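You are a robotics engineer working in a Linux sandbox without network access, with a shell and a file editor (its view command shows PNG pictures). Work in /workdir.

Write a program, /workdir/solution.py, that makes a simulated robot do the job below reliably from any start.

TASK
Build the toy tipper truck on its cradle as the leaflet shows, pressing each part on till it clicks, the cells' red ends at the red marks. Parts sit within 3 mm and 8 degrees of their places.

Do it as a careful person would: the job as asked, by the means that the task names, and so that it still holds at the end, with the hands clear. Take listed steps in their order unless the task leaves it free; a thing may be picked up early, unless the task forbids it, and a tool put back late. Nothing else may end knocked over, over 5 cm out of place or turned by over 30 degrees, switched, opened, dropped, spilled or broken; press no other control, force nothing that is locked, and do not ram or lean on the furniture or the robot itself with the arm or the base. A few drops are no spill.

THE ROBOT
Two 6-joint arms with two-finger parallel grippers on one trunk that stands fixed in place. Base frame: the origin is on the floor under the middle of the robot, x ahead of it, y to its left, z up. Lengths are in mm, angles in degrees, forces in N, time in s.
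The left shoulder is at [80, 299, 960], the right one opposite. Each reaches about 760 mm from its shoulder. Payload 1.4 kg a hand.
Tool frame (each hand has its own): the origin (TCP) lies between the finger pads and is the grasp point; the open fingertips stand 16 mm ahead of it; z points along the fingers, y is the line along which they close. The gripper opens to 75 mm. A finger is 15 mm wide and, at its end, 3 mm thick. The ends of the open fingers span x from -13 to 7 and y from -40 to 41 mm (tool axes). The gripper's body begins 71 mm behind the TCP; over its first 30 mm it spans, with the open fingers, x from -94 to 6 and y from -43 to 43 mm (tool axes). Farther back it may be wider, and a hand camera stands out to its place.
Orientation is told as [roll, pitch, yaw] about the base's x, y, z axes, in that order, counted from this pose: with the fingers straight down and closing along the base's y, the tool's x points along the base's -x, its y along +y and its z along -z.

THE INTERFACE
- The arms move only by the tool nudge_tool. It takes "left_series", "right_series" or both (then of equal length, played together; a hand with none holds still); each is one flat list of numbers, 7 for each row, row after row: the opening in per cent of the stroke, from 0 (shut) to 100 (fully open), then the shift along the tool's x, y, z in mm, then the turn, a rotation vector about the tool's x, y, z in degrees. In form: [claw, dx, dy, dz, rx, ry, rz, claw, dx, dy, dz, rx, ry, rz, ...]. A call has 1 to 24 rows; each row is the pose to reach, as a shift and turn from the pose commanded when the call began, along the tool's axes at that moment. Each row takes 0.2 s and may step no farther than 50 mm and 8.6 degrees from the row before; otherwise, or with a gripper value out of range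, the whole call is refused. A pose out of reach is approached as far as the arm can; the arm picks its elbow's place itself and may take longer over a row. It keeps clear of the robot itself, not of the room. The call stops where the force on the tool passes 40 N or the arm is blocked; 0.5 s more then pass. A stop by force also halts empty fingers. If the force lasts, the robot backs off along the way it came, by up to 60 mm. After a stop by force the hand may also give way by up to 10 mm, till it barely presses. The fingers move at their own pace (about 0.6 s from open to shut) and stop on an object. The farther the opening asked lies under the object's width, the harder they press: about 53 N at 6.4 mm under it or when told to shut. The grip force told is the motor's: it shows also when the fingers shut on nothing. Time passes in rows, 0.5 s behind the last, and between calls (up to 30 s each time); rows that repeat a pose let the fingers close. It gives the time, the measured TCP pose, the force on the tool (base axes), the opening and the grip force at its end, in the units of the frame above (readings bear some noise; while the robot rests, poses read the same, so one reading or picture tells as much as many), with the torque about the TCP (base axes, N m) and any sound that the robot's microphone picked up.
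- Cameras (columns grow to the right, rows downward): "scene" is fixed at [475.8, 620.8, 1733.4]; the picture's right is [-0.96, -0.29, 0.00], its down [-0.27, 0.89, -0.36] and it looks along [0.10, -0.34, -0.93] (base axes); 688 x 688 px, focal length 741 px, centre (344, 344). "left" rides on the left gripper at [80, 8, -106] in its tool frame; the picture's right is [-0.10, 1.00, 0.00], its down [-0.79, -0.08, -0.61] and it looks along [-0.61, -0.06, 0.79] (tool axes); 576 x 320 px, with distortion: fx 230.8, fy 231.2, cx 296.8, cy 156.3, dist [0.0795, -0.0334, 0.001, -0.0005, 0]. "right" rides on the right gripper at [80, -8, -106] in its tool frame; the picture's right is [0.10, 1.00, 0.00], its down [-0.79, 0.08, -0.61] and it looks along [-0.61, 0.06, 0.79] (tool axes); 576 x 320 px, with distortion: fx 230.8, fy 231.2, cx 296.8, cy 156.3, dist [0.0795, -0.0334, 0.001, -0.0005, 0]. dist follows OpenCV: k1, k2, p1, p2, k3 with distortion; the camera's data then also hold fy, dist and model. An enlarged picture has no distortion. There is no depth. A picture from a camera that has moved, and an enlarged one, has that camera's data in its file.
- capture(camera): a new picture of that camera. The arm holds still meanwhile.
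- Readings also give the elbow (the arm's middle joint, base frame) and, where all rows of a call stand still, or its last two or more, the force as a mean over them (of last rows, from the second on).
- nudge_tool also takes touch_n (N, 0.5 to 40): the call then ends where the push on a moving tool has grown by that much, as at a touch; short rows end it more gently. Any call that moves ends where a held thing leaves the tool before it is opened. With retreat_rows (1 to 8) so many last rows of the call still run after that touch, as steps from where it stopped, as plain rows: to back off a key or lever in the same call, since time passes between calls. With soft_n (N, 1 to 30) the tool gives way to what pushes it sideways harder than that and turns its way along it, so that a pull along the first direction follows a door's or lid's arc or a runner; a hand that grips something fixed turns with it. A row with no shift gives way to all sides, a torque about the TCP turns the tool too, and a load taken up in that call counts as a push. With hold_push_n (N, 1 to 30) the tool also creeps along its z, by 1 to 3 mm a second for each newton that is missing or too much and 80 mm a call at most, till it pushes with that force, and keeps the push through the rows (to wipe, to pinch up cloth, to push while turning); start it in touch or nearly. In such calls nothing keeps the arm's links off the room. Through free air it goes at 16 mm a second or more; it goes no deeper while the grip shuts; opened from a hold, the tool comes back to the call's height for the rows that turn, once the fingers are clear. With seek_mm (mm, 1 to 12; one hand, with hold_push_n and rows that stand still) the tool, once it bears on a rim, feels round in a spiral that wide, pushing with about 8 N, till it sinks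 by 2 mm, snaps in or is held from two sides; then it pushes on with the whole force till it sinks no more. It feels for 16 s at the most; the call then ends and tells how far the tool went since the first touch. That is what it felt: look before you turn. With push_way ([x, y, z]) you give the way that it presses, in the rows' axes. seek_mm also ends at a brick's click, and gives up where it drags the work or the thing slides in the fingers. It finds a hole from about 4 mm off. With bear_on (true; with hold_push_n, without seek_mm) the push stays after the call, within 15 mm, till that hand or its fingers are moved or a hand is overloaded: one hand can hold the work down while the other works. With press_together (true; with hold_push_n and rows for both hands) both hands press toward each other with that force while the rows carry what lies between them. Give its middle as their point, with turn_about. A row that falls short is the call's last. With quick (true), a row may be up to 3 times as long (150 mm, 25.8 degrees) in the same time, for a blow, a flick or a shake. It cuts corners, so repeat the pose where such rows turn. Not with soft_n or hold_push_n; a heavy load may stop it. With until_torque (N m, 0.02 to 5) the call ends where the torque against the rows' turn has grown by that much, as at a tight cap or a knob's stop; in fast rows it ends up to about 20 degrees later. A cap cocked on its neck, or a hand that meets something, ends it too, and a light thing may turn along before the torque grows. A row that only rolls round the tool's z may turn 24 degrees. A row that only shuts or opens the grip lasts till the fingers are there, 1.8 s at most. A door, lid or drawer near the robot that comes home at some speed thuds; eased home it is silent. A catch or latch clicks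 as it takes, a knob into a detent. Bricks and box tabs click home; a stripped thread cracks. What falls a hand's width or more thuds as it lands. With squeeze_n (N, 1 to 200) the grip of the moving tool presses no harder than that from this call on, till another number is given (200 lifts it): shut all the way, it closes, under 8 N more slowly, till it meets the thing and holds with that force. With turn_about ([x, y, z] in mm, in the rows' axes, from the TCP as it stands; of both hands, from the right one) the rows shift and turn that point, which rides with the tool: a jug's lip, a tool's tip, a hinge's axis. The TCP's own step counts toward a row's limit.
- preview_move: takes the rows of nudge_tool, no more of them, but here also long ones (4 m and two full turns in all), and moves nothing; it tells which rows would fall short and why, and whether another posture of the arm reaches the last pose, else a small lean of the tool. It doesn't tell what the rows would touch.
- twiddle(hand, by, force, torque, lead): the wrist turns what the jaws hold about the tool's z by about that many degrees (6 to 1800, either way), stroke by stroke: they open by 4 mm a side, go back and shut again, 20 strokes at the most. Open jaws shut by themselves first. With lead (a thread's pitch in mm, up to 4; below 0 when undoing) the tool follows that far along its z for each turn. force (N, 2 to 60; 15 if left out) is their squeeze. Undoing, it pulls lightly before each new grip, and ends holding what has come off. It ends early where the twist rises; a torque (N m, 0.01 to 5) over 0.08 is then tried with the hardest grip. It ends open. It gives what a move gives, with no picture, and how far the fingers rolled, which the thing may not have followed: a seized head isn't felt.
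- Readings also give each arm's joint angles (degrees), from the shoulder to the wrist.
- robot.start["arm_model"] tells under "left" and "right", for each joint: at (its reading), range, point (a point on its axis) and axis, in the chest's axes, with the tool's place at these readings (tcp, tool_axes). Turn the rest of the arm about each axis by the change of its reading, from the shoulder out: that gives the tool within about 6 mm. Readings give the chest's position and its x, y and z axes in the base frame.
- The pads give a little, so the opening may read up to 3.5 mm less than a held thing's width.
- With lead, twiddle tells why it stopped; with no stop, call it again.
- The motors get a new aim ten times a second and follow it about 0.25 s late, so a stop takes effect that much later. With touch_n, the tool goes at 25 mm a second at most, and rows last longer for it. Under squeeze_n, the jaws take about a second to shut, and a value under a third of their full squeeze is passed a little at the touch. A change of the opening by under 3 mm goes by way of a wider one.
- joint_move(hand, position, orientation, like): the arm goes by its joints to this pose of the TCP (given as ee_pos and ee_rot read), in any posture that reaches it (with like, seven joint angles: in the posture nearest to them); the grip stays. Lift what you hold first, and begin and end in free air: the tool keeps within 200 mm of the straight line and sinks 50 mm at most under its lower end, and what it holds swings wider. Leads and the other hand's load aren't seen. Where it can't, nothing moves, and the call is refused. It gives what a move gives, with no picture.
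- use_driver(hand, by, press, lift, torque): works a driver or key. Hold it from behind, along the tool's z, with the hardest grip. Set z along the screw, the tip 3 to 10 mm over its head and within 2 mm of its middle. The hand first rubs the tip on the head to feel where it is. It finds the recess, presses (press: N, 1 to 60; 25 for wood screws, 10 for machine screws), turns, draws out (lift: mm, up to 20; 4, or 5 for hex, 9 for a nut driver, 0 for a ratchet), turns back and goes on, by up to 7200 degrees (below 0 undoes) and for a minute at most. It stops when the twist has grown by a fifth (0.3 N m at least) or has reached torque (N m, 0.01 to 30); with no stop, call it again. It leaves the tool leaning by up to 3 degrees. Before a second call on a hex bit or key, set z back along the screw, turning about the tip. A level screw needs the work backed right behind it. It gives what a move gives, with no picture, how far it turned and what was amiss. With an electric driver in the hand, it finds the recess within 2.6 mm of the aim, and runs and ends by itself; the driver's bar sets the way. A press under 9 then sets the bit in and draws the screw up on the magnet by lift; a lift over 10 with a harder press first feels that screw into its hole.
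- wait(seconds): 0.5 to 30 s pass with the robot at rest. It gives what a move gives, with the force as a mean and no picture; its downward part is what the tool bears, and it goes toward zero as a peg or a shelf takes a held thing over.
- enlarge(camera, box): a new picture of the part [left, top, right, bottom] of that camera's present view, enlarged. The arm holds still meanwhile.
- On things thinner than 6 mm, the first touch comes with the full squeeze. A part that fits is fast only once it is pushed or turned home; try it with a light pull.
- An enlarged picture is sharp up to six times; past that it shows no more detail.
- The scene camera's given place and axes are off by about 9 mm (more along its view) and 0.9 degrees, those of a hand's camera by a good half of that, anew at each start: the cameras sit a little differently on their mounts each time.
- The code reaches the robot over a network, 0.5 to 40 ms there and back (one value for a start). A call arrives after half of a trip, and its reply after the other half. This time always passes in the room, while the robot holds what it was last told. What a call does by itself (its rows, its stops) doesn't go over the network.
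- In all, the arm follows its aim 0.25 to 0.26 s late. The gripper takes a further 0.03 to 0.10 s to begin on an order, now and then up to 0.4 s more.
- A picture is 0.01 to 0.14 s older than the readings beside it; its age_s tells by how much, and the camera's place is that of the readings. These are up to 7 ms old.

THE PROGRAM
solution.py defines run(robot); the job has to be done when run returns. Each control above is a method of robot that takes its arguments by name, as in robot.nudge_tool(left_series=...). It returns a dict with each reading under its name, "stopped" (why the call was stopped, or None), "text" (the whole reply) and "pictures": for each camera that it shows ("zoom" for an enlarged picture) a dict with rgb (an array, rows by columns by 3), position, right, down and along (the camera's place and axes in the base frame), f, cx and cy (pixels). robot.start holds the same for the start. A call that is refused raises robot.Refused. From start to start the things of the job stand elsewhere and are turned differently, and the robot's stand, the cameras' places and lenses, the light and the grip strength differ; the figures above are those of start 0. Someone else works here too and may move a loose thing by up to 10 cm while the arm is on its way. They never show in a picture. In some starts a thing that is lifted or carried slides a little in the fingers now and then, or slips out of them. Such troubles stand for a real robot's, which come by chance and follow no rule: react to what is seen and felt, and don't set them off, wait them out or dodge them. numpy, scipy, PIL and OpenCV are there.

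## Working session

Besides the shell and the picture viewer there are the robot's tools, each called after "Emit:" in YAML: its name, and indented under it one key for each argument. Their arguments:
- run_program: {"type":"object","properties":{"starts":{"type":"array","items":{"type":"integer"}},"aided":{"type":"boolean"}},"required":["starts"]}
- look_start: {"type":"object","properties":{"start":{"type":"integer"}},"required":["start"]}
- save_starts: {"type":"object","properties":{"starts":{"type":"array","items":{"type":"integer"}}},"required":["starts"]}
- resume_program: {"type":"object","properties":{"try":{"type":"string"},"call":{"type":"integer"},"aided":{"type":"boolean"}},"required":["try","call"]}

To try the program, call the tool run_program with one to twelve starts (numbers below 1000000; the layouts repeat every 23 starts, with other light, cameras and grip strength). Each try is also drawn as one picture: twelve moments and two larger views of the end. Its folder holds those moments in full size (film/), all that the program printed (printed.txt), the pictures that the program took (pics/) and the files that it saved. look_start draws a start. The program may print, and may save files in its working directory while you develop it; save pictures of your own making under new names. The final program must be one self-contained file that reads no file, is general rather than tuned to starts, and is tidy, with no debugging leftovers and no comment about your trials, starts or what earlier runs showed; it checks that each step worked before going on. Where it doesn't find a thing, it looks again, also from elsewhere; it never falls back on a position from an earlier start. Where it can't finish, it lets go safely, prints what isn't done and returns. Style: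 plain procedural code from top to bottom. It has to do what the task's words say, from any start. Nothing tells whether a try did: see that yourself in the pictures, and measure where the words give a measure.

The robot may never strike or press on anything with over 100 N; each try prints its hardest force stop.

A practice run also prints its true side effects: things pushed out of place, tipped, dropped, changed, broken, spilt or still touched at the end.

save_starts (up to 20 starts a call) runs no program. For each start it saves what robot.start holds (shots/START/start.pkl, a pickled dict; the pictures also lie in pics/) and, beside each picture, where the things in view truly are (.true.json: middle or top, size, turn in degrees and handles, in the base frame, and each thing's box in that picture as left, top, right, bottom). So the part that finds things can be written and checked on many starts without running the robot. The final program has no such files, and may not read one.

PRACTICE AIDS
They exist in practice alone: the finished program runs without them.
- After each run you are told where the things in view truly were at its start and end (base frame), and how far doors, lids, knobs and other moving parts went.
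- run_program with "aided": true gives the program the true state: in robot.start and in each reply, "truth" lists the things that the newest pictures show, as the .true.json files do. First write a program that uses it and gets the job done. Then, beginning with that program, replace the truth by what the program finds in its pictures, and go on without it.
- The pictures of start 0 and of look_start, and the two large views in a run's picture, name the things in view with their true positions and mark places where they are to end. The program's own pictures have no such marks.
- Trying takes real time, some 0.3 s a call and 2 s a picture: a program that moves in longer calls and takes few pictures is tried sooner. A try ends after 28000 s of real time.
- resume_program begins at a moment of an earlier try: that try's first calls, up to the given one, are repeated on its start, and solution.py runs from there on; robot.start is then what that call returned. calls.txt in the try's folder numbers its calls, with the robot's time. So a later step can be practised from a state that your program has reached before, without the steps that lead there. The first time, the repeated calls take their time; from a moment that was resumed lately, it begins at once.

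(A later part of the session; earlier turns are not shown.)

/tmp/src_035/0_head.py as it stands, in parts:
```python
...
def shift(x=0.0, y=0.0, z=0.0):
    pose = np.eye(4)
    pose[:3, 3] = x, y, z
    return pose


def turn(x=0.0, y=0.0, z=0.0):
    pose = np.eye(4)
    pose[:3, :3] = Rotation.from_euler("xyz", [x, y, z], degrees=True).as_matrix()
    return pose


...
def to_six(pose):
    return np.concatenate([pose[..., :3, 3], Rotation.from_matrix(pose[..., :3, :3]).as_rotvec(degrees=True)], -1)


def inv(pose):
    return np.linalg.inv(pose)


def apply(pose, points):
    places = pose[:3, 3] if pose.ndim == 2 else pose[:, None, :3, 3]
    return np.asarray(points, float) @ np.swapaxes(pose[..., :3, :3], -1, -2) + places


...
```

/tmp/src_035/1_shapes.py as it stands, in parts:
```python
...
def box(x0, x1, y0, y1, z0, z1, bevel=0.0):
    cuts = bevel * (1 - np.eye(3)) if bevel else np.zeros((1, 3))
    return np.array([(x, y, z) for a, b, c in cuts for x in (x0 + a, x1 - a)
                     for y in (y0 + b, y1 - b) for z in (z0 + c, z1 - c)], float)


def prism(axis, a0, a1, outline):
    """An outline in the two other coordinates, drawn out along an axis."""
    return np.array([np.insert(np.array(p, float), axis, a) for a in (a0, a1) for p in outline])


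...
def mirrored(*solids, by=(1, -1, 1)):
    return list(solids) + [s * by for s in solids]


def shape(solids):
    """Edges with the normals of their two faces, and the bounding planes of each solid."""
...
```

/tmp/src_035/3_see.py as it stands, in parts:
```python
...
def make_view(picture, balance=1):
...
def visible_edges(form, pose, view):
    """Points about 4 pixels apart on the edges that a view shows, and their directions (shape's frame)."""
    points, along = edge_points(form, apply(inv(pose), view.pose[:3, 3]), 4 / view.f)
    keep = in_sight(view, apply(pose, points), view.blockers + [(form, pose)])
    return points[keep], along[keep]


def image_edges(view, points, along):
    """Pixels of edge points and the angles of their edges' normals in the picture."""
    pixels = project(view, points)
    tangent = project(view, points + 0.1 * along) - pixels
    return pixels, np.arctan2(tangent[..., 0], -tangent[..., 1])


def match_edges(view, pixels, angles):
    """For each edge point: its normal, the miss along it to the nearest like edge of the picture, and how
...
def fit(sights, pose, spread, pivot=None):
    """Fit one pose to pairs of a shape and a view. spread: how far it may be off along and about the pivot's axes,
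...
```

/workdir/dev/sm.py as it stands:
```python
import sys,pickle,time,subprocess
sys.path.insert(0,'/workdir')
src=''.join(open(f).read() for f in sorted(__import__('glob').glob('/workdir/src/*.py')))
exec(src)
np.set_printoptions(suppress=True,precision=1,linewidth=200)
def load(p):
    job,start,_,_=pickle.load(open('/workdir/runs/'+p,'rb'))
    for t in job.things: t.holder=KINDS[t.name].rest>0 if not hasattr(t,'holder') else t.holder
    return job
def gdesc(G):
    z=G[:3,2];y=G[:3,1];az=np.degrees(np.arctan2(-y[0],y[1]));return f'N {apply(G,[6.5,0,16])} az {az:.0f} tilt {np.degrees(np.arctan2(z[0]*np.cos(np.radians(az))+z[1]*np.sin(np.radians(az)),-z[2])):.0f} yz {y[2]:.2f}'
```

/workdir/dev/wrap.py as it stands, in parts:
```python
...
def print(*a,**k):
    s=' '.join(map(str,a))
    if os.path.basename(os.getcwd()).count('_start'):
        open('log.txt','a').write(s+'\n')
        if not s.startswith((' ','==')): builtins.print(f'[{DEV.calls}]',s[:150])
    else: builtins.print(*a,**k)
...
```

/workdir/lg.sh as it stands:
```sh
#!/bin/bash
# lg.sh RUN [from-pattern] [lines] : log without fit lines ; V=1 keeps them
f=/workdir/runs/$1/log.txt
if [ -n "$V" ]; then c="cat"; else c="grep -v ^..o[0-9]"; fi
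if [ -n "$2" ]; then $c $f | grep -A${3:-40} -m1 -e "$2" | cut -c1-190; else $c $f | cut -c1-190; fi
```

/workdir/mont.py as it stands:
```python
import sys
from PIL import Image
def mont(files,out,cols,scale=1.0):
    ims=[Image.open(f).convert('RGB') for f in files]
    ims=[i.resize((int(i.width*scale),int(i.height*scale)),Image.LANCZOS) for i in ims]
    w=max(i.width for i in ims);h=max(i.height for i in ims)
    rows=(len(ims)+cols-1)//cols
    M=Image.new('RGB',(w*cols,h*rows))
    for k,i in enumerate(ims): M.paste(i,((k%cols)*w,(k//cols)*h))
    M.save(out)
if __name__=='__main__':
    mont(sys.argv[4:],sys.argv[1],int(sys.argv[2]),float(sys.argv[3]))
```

```bash
cd /workdir; ./lg.sh 035_start71 "choose_grip.*bed" 70 | cut -c1-170; grep -n -B6 -A3 -i "force\b.*stop\|stopped\|passed" runs/035_start10/log.txt | grep -v "^[0-9]*-  o[0-9]" | cut -c1-260 | head -50
```

```text
 choose_grip[462] bed at [-233.1   21.9   24.2] h 0 up [0. 0. 1.]: N [59.5 -6.  33. ] az 102 tilt 58 lie (0, 0) 
 grasp[488] True width 1.5 in hand [  4.4  -1.4  -2.9 -10.1   0.3  -6.3] q [ -7.9  68.6  55.3   7.2  50.7 -30.1] 65s
 go_in[502] off [-3.3  4.9  6.6] 
 press[503] F [ 0.  0. -2.] off [-3.5  5.4  6.1  1.9  1.4 -0.1] read [ 0.5 -1.6  6.7] 
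 set_down[506] (0, 0) tool N [ 137.  -161.3   79. ] az 91 tilt 60 47s
 choose_grip[506] bed at [  82.9 -167.8   17.6] h 0 up [0. 0. 1.]: N [ 0.  0. 14.] az 180 tilt 42 lie None 
bed: the bed isn't where it was
 changes [9137, 8879, 38]
 spot_fallen[520] ['0.74 [-199.   78.   29.] [ 0. -1.  0.]', '0.73 [-184.   77.   29.] [ 0. -1.  0.]']
 spot_fallen[521] ['1.16 [  77. -142.   27.] [-0.2  0.  -1. ]', '1.13 [  75. -156.   31.] [-0.   1.   0.2]']
 look_over N [  77.1 -143.7   84. ] az 125 tilt 5
 spot_fallen[528] ['1.27 [  77. -148.   27.] [-0.2  0.  -1. ]', '1.07 [  77. -157.   29.] [ 0. -1.  0.]']
 make_sure[528] 2.43 [  81. -149.   27.] up [-0.2  0.  -1. ] 61s
  SEEK[528] bed lost False at [  80.9 -148.6   26.9] up [-0.2  0.  -1. ] h 177 189s TRUE [((74.0, -145.0, 21.0), -2, 0)]
== CK seek529 call 529 clock 1129.8 real 2177
 choose_grip[529] bed at [  80.9 -148.6   26.9] h 177 up [-0.2  0.  -1. ]: W N [  61.1 -147.7   19.8] az 177 tilt 48 lie (0, 90) 
 grasp[548] True width 57.3 in hand [-3.2  0.  -0.7  0.  -1.2  0. ] q [ 23.5  31.9 127.8 -11.2 135.   48.7] 40s
 go_in[557] off [ 1.1 -0.1  3.5] 
 press[558] F [ 0.  0. -2.] off [ 1.1 -0.3  2.8 -0.1 -0.5 -0. ] read [ 0.6 -1.4  4.3] 
 set_down[561] (0, 90) tool N [  91.4 -165.5   85.3] az -156 tilt -35 32s
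 choose_grip[561] bed at [  82.9 -167.8   61. ] h 24 up [-1.  0.  0.]: W N [  79.2 -169.4   32.8] az -156 tilt 51 lie (0, 0) 
bed: the bed isn't where it was
 changes [9149, 3768, 65]
 spot_fallen[575] ['0.73 [-184.   76.   29.] [ 0. -1.  0.]', '0.46 [-194.   82.   29.] [0. 1. 0.]']
 spot_fallen[576] ['1.01 [  89. -157.   61.] [-1.  -0.1 -0.2]', '0.98 [  88. -158.   62.] [-1.   0.1  0.2]']
 look_over N [ 100.6 -193.9  101.7] az 126 tilt 4
 spot_fallen[583] ['0.58 [ 114. -119.   31.] [-0.1 -1.   0.1]', '0.56 [  96. -137.   61.] [-1.   0.2 -0.1]']
 make_sure[583] 1.61 [  89. -157.   61.] up [-1.  -0.1 -0.2] 58s
 look_over N [ -18.9 -111.7   81.2] az 131 tilt 1
 spot_fallen[592] ['0.42 [-184.   -6.   29.] [ 0. -1.  0.]', '0.22 [-294.   21.   27.] [-0.2  0.  -1. ]']
 make_sure[592] 1.33 [-184.   76.   29.] up [ 0. -1.  0.] 74s
  SEEK[592] bed lost False at [  89.4 -157.2   61.3] up [-1.  -0.1 -0.2] h 57 251s TRUE [((110.0, -116.0, 61.0), -162, 90)]
== CK seek593 call 593 clock 1341.0 real 2552
 choose_grip[593] bed at [  89.4 -157.2   61.3] h 57 up [-1.  -0.1 -0.2]: W N [ 102.7 -148.7   41.4] az -155 tilt -31 lie (0, 90) 
bed: the fingers didn't close on the bed
 choose_grip[608] bed at [  89.4 -157.2   61.3] h 57 up [-1.  -0.1 -0.2]: W N [ 102.7 -148.7   41.4] az -155 tilt -31 lie (0, 90) 
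bed: the bed isn't where it was
 changes [9137, 4361, 34]
 spot_fallen[620] ['0.74 [-181.   74.   29.] [ 0. -1.  0.]', '0.45 [-178.   73.   29.] [0. 1. 0.]']
 spot_fallen[621] ['1.00 [ 104. -119.   61.] [-1.  0.  0.]', '0.95 [ 101. -131.   66.] [-1.  0.  0.]']
 look_over N [ 108.1 -115.5  101.8] az 119 tilt 5
 spot_fallen[628] ['0.75 [134. -65.  31.] [-0.2 -1.  -0.1]', '0.73 [134. -70.  35.] [ 0. -1.  0.]']
 make_sure[628] 1.60 [ 104. -119.   61.] up [-1.  0.  0.] 44s
 look_over N [ -18.7 -111.    81.9] az 132 tilt 1
 spot_fallen[637] ['0.22 [-295.   19.   27.] [-0.2  0.  -1. ]', '0.10 [-289.   40.   29.] [0. 1. 0.]']
 make_sure[637] 1.34 [-181.   74.   29.] up [ 0. -1.  0.] 56s
  SEEK[637] bed lost False at [ 104.1 -118.5   61. ] up [-1.  0.  0.] h 18 165s TRUE [((175.0, -81.0, 27.0), 3, 4)]
== CK seek638 call 638 clock 1502.5 real 2779
 choose_grip[638] bed at [ 104.1 -118.5   61. ] h 18 up [-1.  0.  0.]: W N [  99.9 -119.9   32.8] az -162 tilt 54 lie (0, 0) 
bed: the fingers didn't close on the bed
 choose_grip[654] bed at [ 104.1 -118.5   61. ] h 18 up [-1.  0.  0.]: W N [  99.9 -119.9   32.8] az -162 tilt 54 lie (0, 0) 
  TRUE chassis [-1.1 -0.8 40.   0. ] 0 []
== CK bed0 call 660 clock 1553.9 real 2824
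FAILED bed TimeoutError('cap')
Not fitted: cell, wheel, wheel, wheel, wheel, bed
401- grasp[533] True width 1.7 in hand [-1.7 -1.2 -1.2 -9.4  0.1 -7.3] q [ -4.8  71.8  44.7  21.6  57.5 -31.9] 22s
406:  [547] stopped in row 3 (left hand): the force on the tool passed its limit at 45 N (the readings are from after the stop); the commanded pose is now the measured one
407- go_in[547] off [ 1.6 -3.  10.9] 
408:  [548] stopped in row 1 (left hand): the force on the tool passed its limit at 46 N (the readings are from after the stop); the commanded pose is now the measured one
409- press[548] F [ 0.  0. -2.] off [ 1.5 -3.  10.8  2.   1.2  0.1] read [-0.2 -0.6  0.4] 
410- set_down[551] (0, 0) tool N [ 137.2 -173.7   77.2] az 115 tilt 56 47s
411- choose_grip[551] bed at [  80.  -191.9   17.6] h 24 up [0. 0. 1.]: N [ 0.  0. 14.] az 180 tilt 42 lie None 
```

```bash
cd /workdir; V=1 ./lg.sh 035_start71 "choose_grip.*bed" 22 | cut -c1-170;  V=1 ./lg.sh 035_start10 "choose_grip.*bed" 22 | cut -c1-170; V=1 ./lg.sh 035_start2 "choose_grip.*bed" 22 | cut -c1-170; grep -h "choose_grip.*bed at" runs/03[1-5]*/log.txt | cut -c1-150; cat m.sh
```

```text
 choose_grip[462] bed at [-233.1   21.9   24.2] h 0 up [0. 0. 1.]: N [59.5 -6.  33. ] az 102 tilt 58 lie (0, 0) 
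  o138 locate share 0.54 n 713 d [ 0.7 -0.1  1.2 -0.5 -0.2 -0.7] 1.4s
  o139 locate share 0.56 n 513 d [ 2.1 -9.4  0.1 -0.3  0.2  0.4] 1.2s
  o140 locate share 0.56 n 484 d [ 5.  -4.  -0.1  0.2 -0.1 -2. ] 1.0s
  o141 locate share 0.56 n 470 d [ 5.3 -1.3 -0.3  0.1 -0.1 -2.9] 2.0s
  o142 locate share 0.56 n 479 d [ 2.3 -0.6 -0.6  0.  -0.  -2.7] 1.6s
 grasp[488] True width 1.5 in hand [  4.4  -1.4  -2.9 -10.1   0.3  -6.3] q [ -7.9  68.6  55.3   7.2  50.7 -30.1] 65s
  o143 locate share 0.61 n 375 d [-0.   1.4  0.2  1.1 -0.1 -1.2] 1.4s
  o144 locate share 0.67 n 606 d [-0.7  4.   0.2  3.3  0.5  0.3] 1.4s
  o145 locate share 0.63 n 385 d [-0.1  0.2 -0.   0.  -0.2  0.1] 1.0s
  o146 locate share 0.67 n 606 d [-0.3  0.   0.4  1.6  0.   1. ] 2.5s
 go_in[502] off [-3.3  4.9  6.6] 
 press[503] F [ 0.  0. -2.] off [-3.5  5.4  6.1  1.9  1.4 -0.1] read [ 0.5 -1.6  6.7] 
 set_down[506] (0, 0) tool N [ 137.  -161.3   79. ] az 91 tilt 60 47s
 choose_grip[506] bed at [  82.9 -167.8   17.6] h 0 up [0. 0. 1.]: N [ 0.  0. 14.] az 180 tilt 42 lie None 
  o147 locate share 0.31 n 600 d [-6.9 20.1  7.  -0.3 -0.1  0.2] 2.4s
bed: the bed isn't where it was
 changes [9137, 8879, 38]
 spot_fallen[520] ['0.74 [-199.   78.   29.] [ 0. -1.  0.]', '0.73 [-184.   77.   29.] [ 0. -1.  0.]']
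 spot_fallen[521] ['1.16 [  77. -142.   27.] [-0.2  0.  -1. ]', '1.13 [  75. -156.   31.] [-0.   1.   0.2]']
  o148 locate_hand share 0.42 n 724 d [-1.   0.1 -1.8  0.1 -0.   0.1] 0.9s
 look_over N [  77.1 -143.7   84. ] az 125 tilt 5
 spot_fallen[528] ['1.27 [  77. -148.   27.] [-0.2  0.  -1. ]', '1.07 [  77. -157.   29.] [ 0. -1.  0.]']
 choose_grip[524] bed at [-209.3   14.1   24.2] h -6 up [0. 0. 1.]: N [59.5 -6.  33. ] az 102 tilt 52 lie (0, 0) 
  o232 locate share 0.49 n 719 d [-0.1  1.7  1.4 -0.7  0.1 -0.2] 1.4s
  o233 locate share 0.56 n 700 d [ 1.5 -1.   1.3 -0.4  0.  -0.5] 1.6s
 grasp[533] True width 1.7 in hand [-1.7 -1.2 -1.2 -9.4  0.1 -7.3] q [ -4.8  71.8  44.7  21.6  57.5 -31.9] 22s
  o234 locate share 0.60 n 600 d [ 0.3  0.8  0.3 -0.7 -0.2 -0.5] 0.7s
  o235 locate share 0.61 n 636 d [ 0.5 -5.  -0.2  0.4 -0.  -0.3] 1.0s
  o236 locate share 0.64 n 599 d [-0.   0.2  0.   0.  -0.2  0. ] 1.3s
  o237 locate share 0.64 n 599 d [-0.1  0.3 -0.  -0.  -0.1  0.2] 1.0s
  [547] stopped in row 3 (left hand): the force on the tool passed its limit at 45 N (the readings are from after the stop); the commanded pose is now the measured one
 go_in[547] off [ 1.6 -3.  10.9] 
  [548] stopped in row 1 (left hand): the force on the tool passed its limit at 46 N (the readings are from after the stop); the commanded pose is now the measured one
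 press[548] F [ 0.  0. -2.] off [ 1.5 -3.  10.8  2.   1.2  0.1] read [-0.2 -0.6  0.4] 
 set_down[551] (0, 0) tool N [ 137.2 -173.7   77.2] az 115 tilt 56 47s
 choose_grip[551] bed at [  80.  -191.9   17.6] h 24 up [0. 0. 1.]: N [ 0.  0. 14.] az 180 tilt 42 lie None 
  o238 locate share 0.74 n 486 d [-0.2 -1.6  9.3 -0.8  0.   0.7] 1.6s
  o239 locate share 0.64 n 566 d [-0.1 -1.2  8.8 -0.  -0.  -0.4] 1.3s
 grasp[562] True width 57.0 in hand [-1.3  0.  -0.7  0.  -0.2 -0. ] q [ 21.5  33.4 115.3  32.5 133.   90.5] 20s
  o240 locate share 0.68 n 559 d [ 0.6  0.2  0.3  0.2 -0.2 -0.2] 1.0s
  o241 locate share 0.72 n 555 d [ 0.2  0.   0.2  0.  -0.1  0.2] 1.2s
  o242 locate_hand share 0.77 n 121 d [-2.4 -1.1  0.7  0.1  0.1  0.3] 0.7s
  o243 locate_truck share 0.81 n 121 d [-0.1 -0.1  0.  -0.   0.   0. ] 0.4s
  o244 locate share 0.59 n 298 d [ 0.3  0.   0.   0.1  0.1 -0. ] 0.8s
  o245 locate share 0.59 n 295 d [-0.6  0.2 -0.1  0.1 -0.  -0.5] 1.0s
 choose_grip[531] bed at [-231.    21.8   24.2] h 0 up [0. 0. 1.]: N [59.5 -6.  33. ] az 102 tilt 58 lie (0, 0) 
  o221 locate share 0.55 n 714 d [-2.7 -0.6 -0.5 -1.   0.  -0.5] 1.9s
  o222 locate share 0.55 n 514 d [ 2.6 -9.5 -2.1  0.   0.2  0.3] 1.5s
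  o223 locate share 0.48 n 450 d [ 4.4  5.7 -1.8 -0.2 -0.1 -1.2] 2.1s
  o224 locate share 0.49 n 486 d [ 1.4 -0.2 -1.1  0.4  0.1  0. ] 1.2s
 grasp[547] True width 1.9 in hand [ -0.7  -1.4   0.1 -10.1  -0.4  -6.4] q [ -6.5  70.8  51.    8.1  54.9 -26.4] 39s
  o225 locate share 0.60 n 378 d [ 0.4  1.4  0.1  1.1 -0.  -0.5] 1.0s
  o226 locate share 0.69 n 392 d [ 0.9 -4.7 -1.4  0.1 -0.1 -0.1] 1.0s
  o227 locate share 0.66 n 379 d [ 0.  -0.1 -0.1  0.  -0.   0.1] 1.6s
  o228 locate share 0.65 n 381 d [ 0.2 -0.6  0.4  1.   0.4  0.1] 2.1s
 go_in[561] off [-4.1  4.9  8.2] 
 press[562] F [ 0.  0. -2.] off [-4.   4.6  7.9  1.9  1.2  0.4] read [-0.5 -1.1  5.8] 
 set_down[565] (0, 0) tool N [ 131.2 -138.    80.3] az 114 tilt 61 50s
 choose_grip[565] bed at [  81.6 -167.5   17.6] h 24 up [0. 0. 1.]: N [ 0.  0. 14.] az 180 tilt 42 lie None 
  o229 locate share 0.74 n 577 d [-9.9 14.7  8.3 -0.8 -0.3 -4.9] 1.2s
 grasp[570] False width 74.1  9s
 choose_grip[570] bed at [  71.7 -152.8   17.6] h 19 up [-0. -0.  1.]: N [20. -0. 16.] az 180 tilt 38 lie None 
  o230 locate share 0.67 n 542 d [ 0.1  0.4  8.5 -0.1  0.   0.1] 2.6s
  o231 locate share 0.61 n 452 d [-1.3 -0.   7.2  0.2 -0.5  0.1] 2.4s
 grasp[579] True width 56.9 in hand [-1.3 -0.   0.6  0.   0.7 -0. ] q [ 23.2  37.  106.4  35.3 126.2  85.7] 18s
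  o232 locate share 0.65 n 555 d [-0.4  0.2  0.3  0.1  0.2 -0. ] 1.8s
  o233 locate share 0.68 n 552 d [-0.4 -0.3  0.3  0.3  0.4 -0.4] 4.0s
  o234 locate_hand share 0.55 n 304 d [-1.9 -0.8  0.8  0.1  0.1  0.2] 1.7s
 choose_grip[487] bed at [-235.6    8.2    0. ] h -2: N [59.5 -6.  33. ] az 102 tilt 54 final False 
 choose_grip[516] bed at [ -23.3 -178.6    0. ] h 12: N [ 0.  0. 14.] az 180 tilt 42 final True 
 choose_grip[636] bed at [-198.5   26.2    0. ] h 1: N [59.5 -6.  33. ] az 90 tilt 54 final False 
 choose_grip[663] bed at [  59.2 -195.4    0. ] h -36: N [ 0.  0. 14.] az 180 tilt 42 final True 
 choose_grip[558] bed at [-235.6    8.9   24.2] h -2 up [0. 0. 1.]: N [59.5 -6.  33. ] az 102 tilt 56 lie (0, 0) 
 choose_grip[582] bed at [  61.7 -178.9   17.6] h 0 up [0. 0. 1.]: N [ 0.  0. 14.] az 180 tilt 42 lie None 
 choose_grip[658] bed at [-246.8   26.4   24.2] h 13 up [0. 0. 1.]: N [59.5 -6.  33. ] az 102 tilt 58 lie (0, 0) 
 choose_grip[683] bed at [  32.2 -164.6   17.6] h 0 up [0. 0. 1.]: N [ 0.  0. 14.] az 180 tilt 42 lie None 
 choose_grip[618] bed at [-212.1    6.5   24.2] h 2 up [0. 0. 1.]: N [59.5 -6.  33. ] az 90 tilt 54 lie (0, 0) 
 choose_grip[640] bed at [  81.3 -167.9   17.6] h 0 up [0. 0. 1.]: N [ 0. -0. 14.] az 180 tilt 38 lie None 
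 choose_grip[656] bed at [  83.7 -172.9   17.6] h -0 up [0. 0. 1.]: N [ 0. -0. 14.] az 180 tilt 38 lie None 
 choose_grip[196] bed at [-232.5   21.9   24.2] h 0 up [0. 0. 1.]: N [59.5 -6.  33. ] az 102 tilt 58 lie (0, 0) 
 choose_grip[232] bed at [ 12.3 -91.4  17.6] h -12 up [0. 0. 1.]: N [ 0.  0. 14.] az 180 tilt 42 lie None 
 choose_grip[238] bed at [  5.7 -79.   17.6] h -15 up [ 0. -0.  1.]: N [40. -0. 22.] az 180 tilt 46 lie None 
 choose_grip[279] bed at [-66.1 -66.   29. ] h -26 up [ 0. -1.  0.]: W N [ -9.8 -86.1  23. ] az 64 tilt 9 lie (-90, 0) 
 choose_grip[317] bed at [-75.4 -54.7  29. ] h -23 up [ 0.  -1.   0.1]: W N [-18.3 -72.6  24.1] az 67 tilt 10 lie (-90, 0) 
 choose_grip[354] bed at [-96.7 -49.6  29. ] h -20 up [-0.  -1.   0.1]: W N [-38.7 -64.   23.4] az 70 tilt 10 lie (-90, 0) 
 choose_grip[361] bed at [-97.6 -48.2  29. ] h -17 up [-0.  -1.   0.1]: W N [-38.5 -57.6  21.4] az 73 tilt 24 lie (-90, 0) 
 choose_grip[524] bed at [-209.3   14.1   24.2] h -6 up [0. 0. 1.]: N [59.5 -6.  33. ] az 102 tilt 52 lie (0, 0) 
 choose_grip[551] bed at [  80.  -191.9   17.6] h 24 up [0. 0. 1.]: N [ 0.  0. 14.] az 180 tilt 42 lie None 
 choose_grip[531] bed at [-231.    21.8   24.2] h 0 up [0. 0. 1.]: N [59.5 -6.  33. ] az 102 tilt 58 lie (0, 0) 
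 choose_grip[565] bed at [  81.6 -167.5   17.6] h 24 up [0. 0. 1.]: N [ 0.  0. 14.] az 180 tilt 42 lie None 
 choose_grip[570] bed at [  71.7 -152.8   17.6] h 19 up [-0. -0.  1.]: N [20. -0. 16.] az 180 tilt 38 lie None 
 choose_grip[462] bed at [-233.1   21.9   24.2] h 0 up [0. 0. 1.]: N [59.5 -6.  33. ] az 102 tilt 58 lie (0, 0) 
 choose_grip[506] bed at [  82.9 -167.8   17.6] h 0 up [0. 0. 1.]: N [ 0.  0. 14.] az 180 tilt 42 lie None 
 choose_grip[529] bed at [  80.9 -148.6   26.9] h 177 up [-0.2  0.  -1. ]: W N [  61.1 -147.7   19.8] az 177 tilt 48 lie (0, 90) 
 choose_grip[561] bed at [  82.9 -167.8   61. ] h 24 up [-1.  0.  0.]: W N [  79.2 -169.4   32.8] az -156 tilt 51 lie (0, 0) 
 choose_grip[593] bed at [  89.4 -157.2   61.3] h 57 up [-1.  -0.1 -0.2]: W N [ 102.7 -148.7   41.4] az -155 tilt -31 lie (0, 90) 
 choose_grip[608] bed at [  89.4 -157.2   61.3] h 57 up [-1.  -0.1 -0.2]: W N [ 102.7 -148.7   41.4] az -155 tilt -31 lie (0, 90) 
 choose_grip[638] bed at [ 104.1 -118.5   61. ] h 18 up [-1.  0.  0.]: W N [  99.9 -119.9   32.8] az -162 tilt 54 lie (0, 0) 
 choose_grip[654] bed at [ 104.1 -118.5   61. ] h 18 up [-1.  0.  0.]: W N [  99.9 -119.9   32.8] az -162 tilt 54 lie (0, 0) 
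 choose_grip[623] bed at [-247.8    7.5   24.2] h -2 up [0. 0. 1.]: N [59.5 -6.  33. ] az 102 tilt 56 lie (0, 0) 
 choose_grip[646] bed at [  43.8 -187.1   17.6] h 24 up [0. 0. 1.]: N [ 0. -0. 14.] az 180 tilt 38 lie None 
#!/bin/bash
# m.sh RUN cols scale files...
r=$1;c=$2;s=$3;shift 3;fs=();for f in "$@"; do fs+=($(ls /workdir/runs/$r/$f*)); done
python3 /workdir/mont.py /workdir/v/a.png $c $s "${fs[@]}"
```

```bash
cd /workdir; ./m.sh 035_start71 3 0.75 o138 o139 o140 o141 o142 o144 o147 sf0576 ms0583; python3 -c "
from PIL import Image; print(Image.open('/workdir/v/a.png').size)"
```

```text
(1376, 2064)Traceback (most recent call last):
  File "/workdir/mont.py", line 12, in <module>
    mont(sys.argv[4:],sys.argv[1],int(sys.argv[2]),float(sys.argv[3]))
    ~~~~^^^^^^^^^^^^^^^^^^^^^^^^^^^^^^^^^^^^^^^^^^^^^^^^^^^^^^^^^^^^^^
  File "/workdir/mont.py", line 4, in mont
    ims=[Image.open(f).convert('RGB') for f in files]
         ~~~~~~~~~~^^^
    raise UnidentifiedImageError(msg)
PIL.UnidentifiedImageError: cannot identify image file '/workdir/runs/035_start71/ms0583.pk'
```

View /workdir/v/a.png

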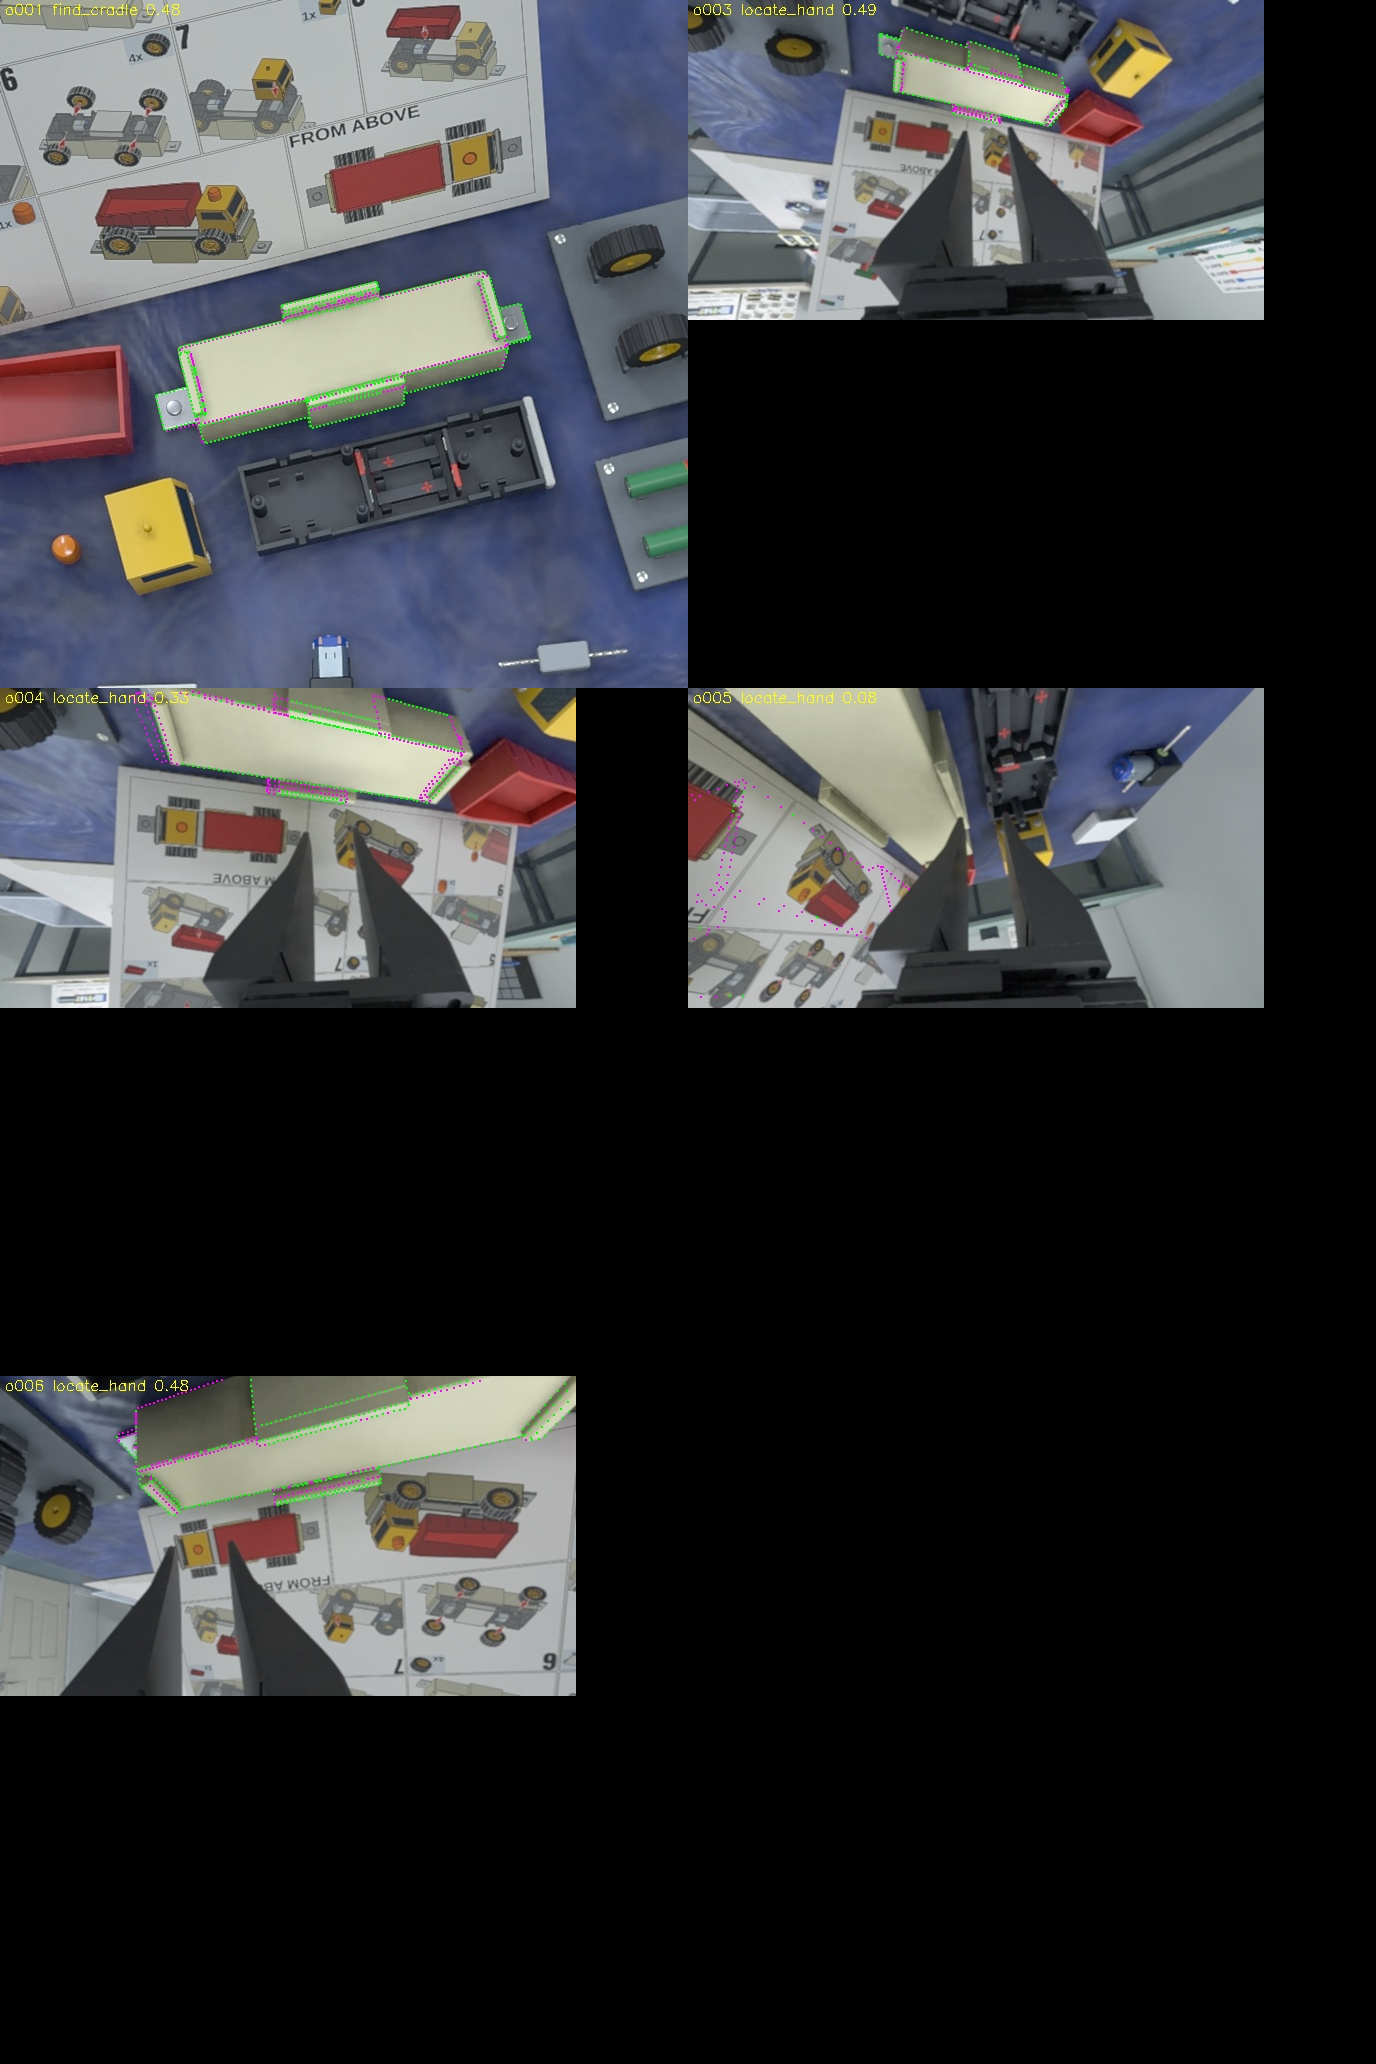

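```bash
cd /workdir; sed -i 's|ls /workdir/runs/$r/$f\*|ls /workdir/runs/$r/$f*.jpg|' m.sh; ./m.sh 035_start71 2 1 o138 o139 o140 o141 o144 o146 o147 ms0583
```

```text
(no output)
```

View /workdir/v/a.png

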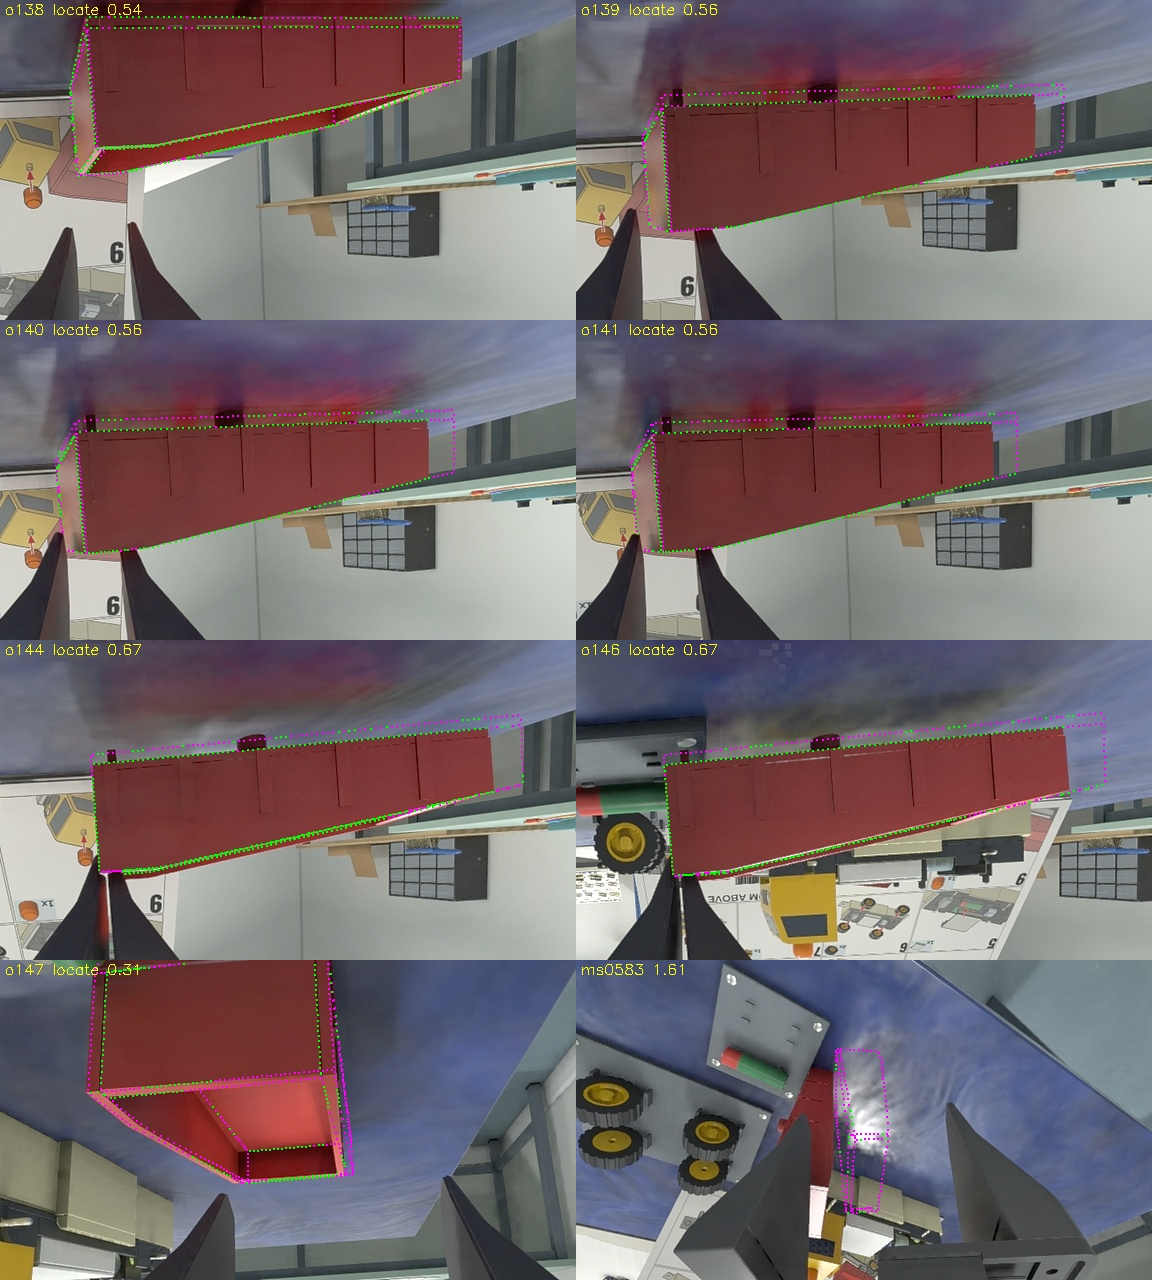

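```bash
cd /workdir; ./m.sh 035_start71 3 0.65 sf0576 sf0621 ms0628 ; ls runs/035_start71/pics | sed -n '1,3p'; ls runs/035_start71/pics | grep png | awk -F_ '$1>=465 && $1<=660' | tr '\n' ' '
```

```text
000_left.json
000_left.png
000_right.json
468_zoom.png 482_zoom.png 486_zoom.png 489_zoom.png 493_zoom.png 494_zoom.png 496_zoom.png 502_scene.png 506_zoom.png 511_zoom.png 514_zoom.png 519_zoom.png 524_zoom.png 532_zoom.png 535_zoom.png 540_zoom.png 557_zoom.png 565_zoom.png 566_zoom.png 567_zoom.png 568_zoom.png 574_zoom.png 575_zoom.png 576_scene.png 580_zoom.png 584_zoom.png 587_zoom.png 591_zoom.png 594_zoom.png 597_zoom.png 601_zoom.png 615_zoom.png 622_zoom.png 623_zoom.png 624_zoom.png 625_zoom.png 631_zoom.png 632_zoom.png 640_zoom.png 641_zoom.png 642_scene.png 647_zoom.png 648_zoom.png 652_zoom.png 653_zoom.png 
```

View /workdir/v/a.png

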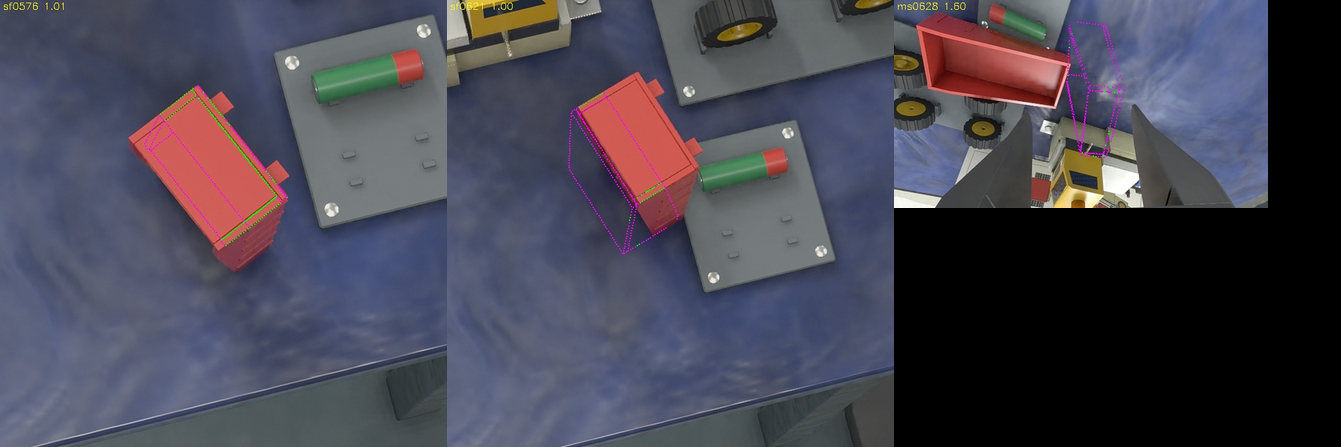

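```bash
cd /workdir; cat runs/035_start71/pics/482_zoom.json | head -c 600; echo; cat > /tmp/bed.py <<'E'
exec(open('/workdir/dev/sm.py').read())
import json
from PIL import Image
WB0=shift(601,175.8,748)@turn(z=-135)
def getview(run,n):
    d=json.load(open(f'/workdir/runs/{run}/pics/{n}_zoom.json'));d['rgb']=np.array(Image.open(f'/workdir/runs/{run}/pics/{n}_zoom.png').convert('RGB'))
    v=make_view(d);v.pose=inv(WB0)@v.pose;return v
def draw(view,form,pose,k=2):
    im=(255*(view.rgb/255.)**.7).astype(np.uint8);im=cv2.resize(im,None,fx=k,fy=k,interpolation=cv2.INTER_CUBIC)
    p,a=visible_edges(form,pose,view)
    px,an=image_edges(view,apply(pose,p),a@pose[:3,:3].T);n,m,ap=match_edges(view,px,an)
    for q,ok in zip(px*k,(abs(m)<1)&(ap<2.5)):
        x,y=int(q[0]),int(q[1]);im[y:y+2,x:x+2]=(0,255,0) if ok else (255,0,255)
    return im[...,::-1]
def bed2():
    side = prism(1, 25.9, 29, [(-60.8, 6.6), (-60.8, 26), (43, 41.8), (60.8, 41.8), (60.8, 6.6)])
    return [box(-58.1, 58.1, -25.9, 25.9, 6.8, 9.4), box(58.1, 61, -28.8, 28.8, 6.6, 41.8), box(-61, -58.1, -28.8, 28.8, 6.6, 26)] + mirrored(side)
if __name__=='__main__':
  F=shape(bed2());ims=[]
  for n in (468,482,486):
    v=getview('035_start71',n)
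    r=fit([(F,v)],shift(-233,22,0),(10,10,10,2,2,3))
    r=fit([(F,v)],r.pose,(3,3,3,2,2,2))
    print(n,r.share,r.count,to_six(r.pose));ims.append(draw(v,F,r.pose))
    # back-project edges onto the near side plane
    e=apply(inv(r.pose),v.pose[:3,3]);d=np.c_[(v.places-v.centre)/v.f,np.ones(len(v.places))]@(inv(r.pose)@v.pose)[:3,:3].T
    for y in (-29.3,):
        P=e+d*((y-e[1])/d[:,1])[:,None];m=(abs(P[:,0])<62)&(P[:,2]>11)&(P[:,2]<23)&(abs(np.cos(v.angles))>.9)
        h,b=np.histogram(P[m,0],np.arange(-62,62,.5));print([(b[i]+.25,int(h[i])) for i in np.flatnonzero(h>8)])
  cv2.imwrite('/workdir/v/a.png',np.vstack([i[:520] for i in ims[:2]]))
E
python3 /tmp/bed.py | sed 's/np.float64//g'
```

```text
{"position": [585.7, 344.4, 851.0], "right": [0.8685, -0.4899, 0.0757], "down": [-0.2447, -0.2907, 0.925], "along": [-0.4312, -0.8218, -0.3723], "f": 534.0, "cx": 300.5, "cy": 308.7, "age_s": 0.031}
468 0.0 0 [-233.   22.    0.    0.    0.    0.]
[]
482 0.0 0 [-233.   22.    0.    0.    0.    0.]
[]
486 0.0 0 [-233.   22.    0.    0.    0.    0.]
[]
```

View /workdir/v/a.png

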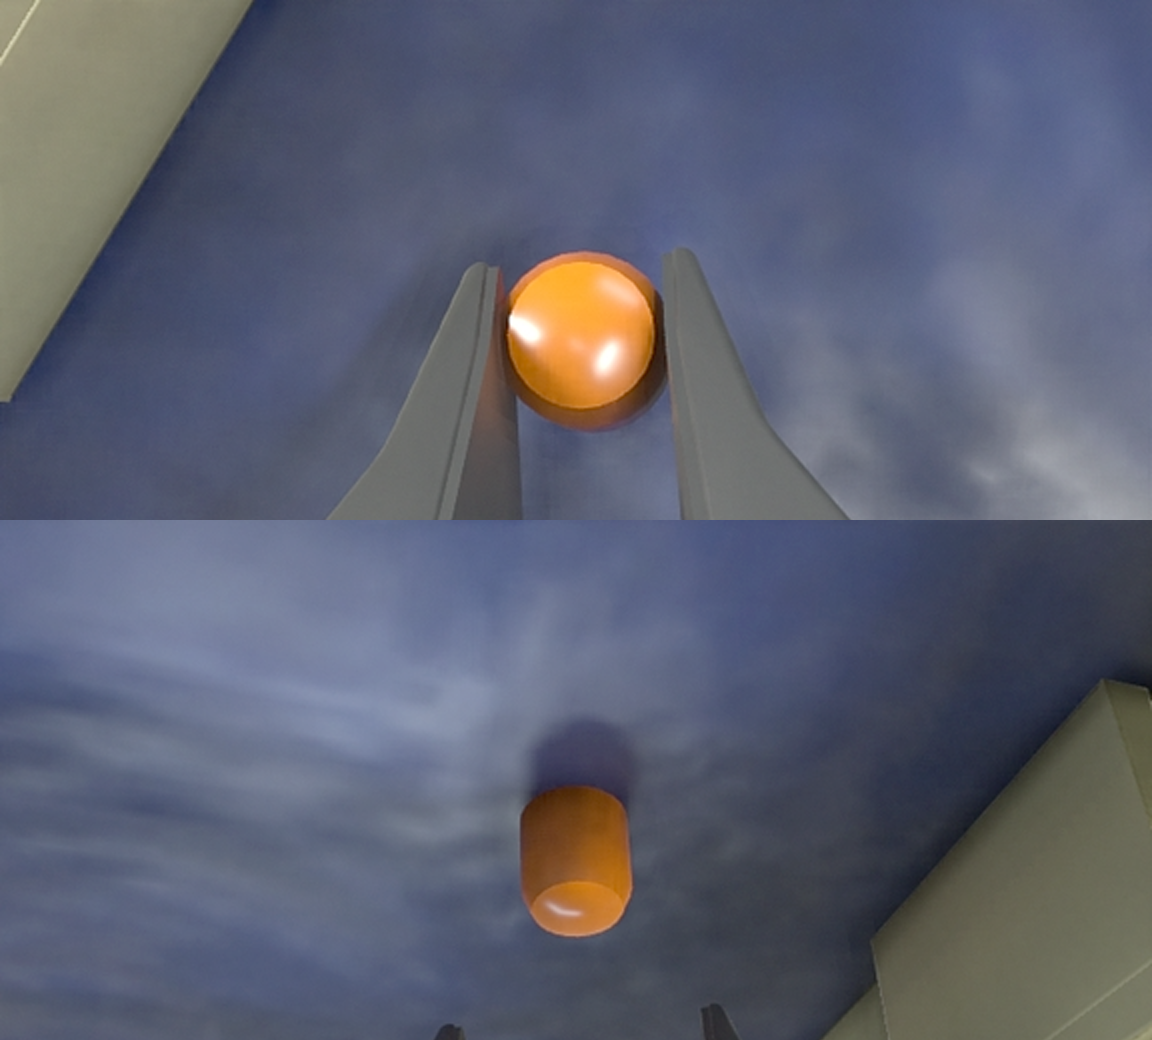

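```bash
cd /workdir; sed -i 's/(468,482,486)/(506,511,514,519)/' /tmp/bed.py; python3 /tmp/bed.py | sed 's/np.float64//g'
```

```text
506 0.6242466633979673 195 [-244.3   10.9    0.1   -0.3    0.2    0.9]
[]
511 0.5754064092426588 499 [-233.9   25.3    4.4    0.6    1.2   -1.9]
[((-60.75), 12), ((-60.25), 27), ((-39.75), 40), ((-38.75), 40), ((-15.75), 41), ((-14.75), 42), ((8.25), 41), ((9.25), 40), ((32.25), 16), ((32.75), 28), ((33.25), 27), ((56.75), 31), ((60.75), 45)]
514 0.6740487003655639 276 [-232.6   25.3    3.8    1.2    1.1   -2.2]
[((-60.25), 38), ((-39.25), 39), ((-38.25), 38), ((-15.25), 40), ((-14.25), 40), ((5.25), 13), ((8.75), 41), ((9.75), 41), ((32.75), 42), ((33.25), 10), ((33.75), 32), ((56.75), 10), ((57.25), 13), ((61.25), 44)]
519 0.6794089822632503 268 [-226.9   21.4    3.7    1.2    1.2   -4.1]
[((-60.25), 36), ((-39.25), 37), ((-38.25), 37), ((-15.25), 38), ((-14.25), 39), ((8.75), 39), ((9.25), 13), ((9.75), 25), ((32.75), 41), ((33.75), 39), ((56.75), 27), ((57.25), 12), ((61.25), 44)]Traceback (most recent call last):
  File "/tmp/bed.py", line 30, in <module>
    cv2.imwrite('/workdir/v/a.png',np.vstack([i[:520] for i in ims[:2]]))
                                   ~~~~~~~~~^^^^^^^^^^^^^^^^^^^^^^^^^^^^
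    return _nx.concatenate(arrs, 0, dtype=dtype, casting=casting)
           ~~~~~~~~~~~~~~~^^^^^^^^^^^^^^^^^^^^^^^^^^^^^^^^^^^^^^^
ValueError: all the input array dimensions except for the concatenation axis must match exactly, but along dimension 1, the array at index 0 has size 1376 and the array at index 1 has size 1152
```

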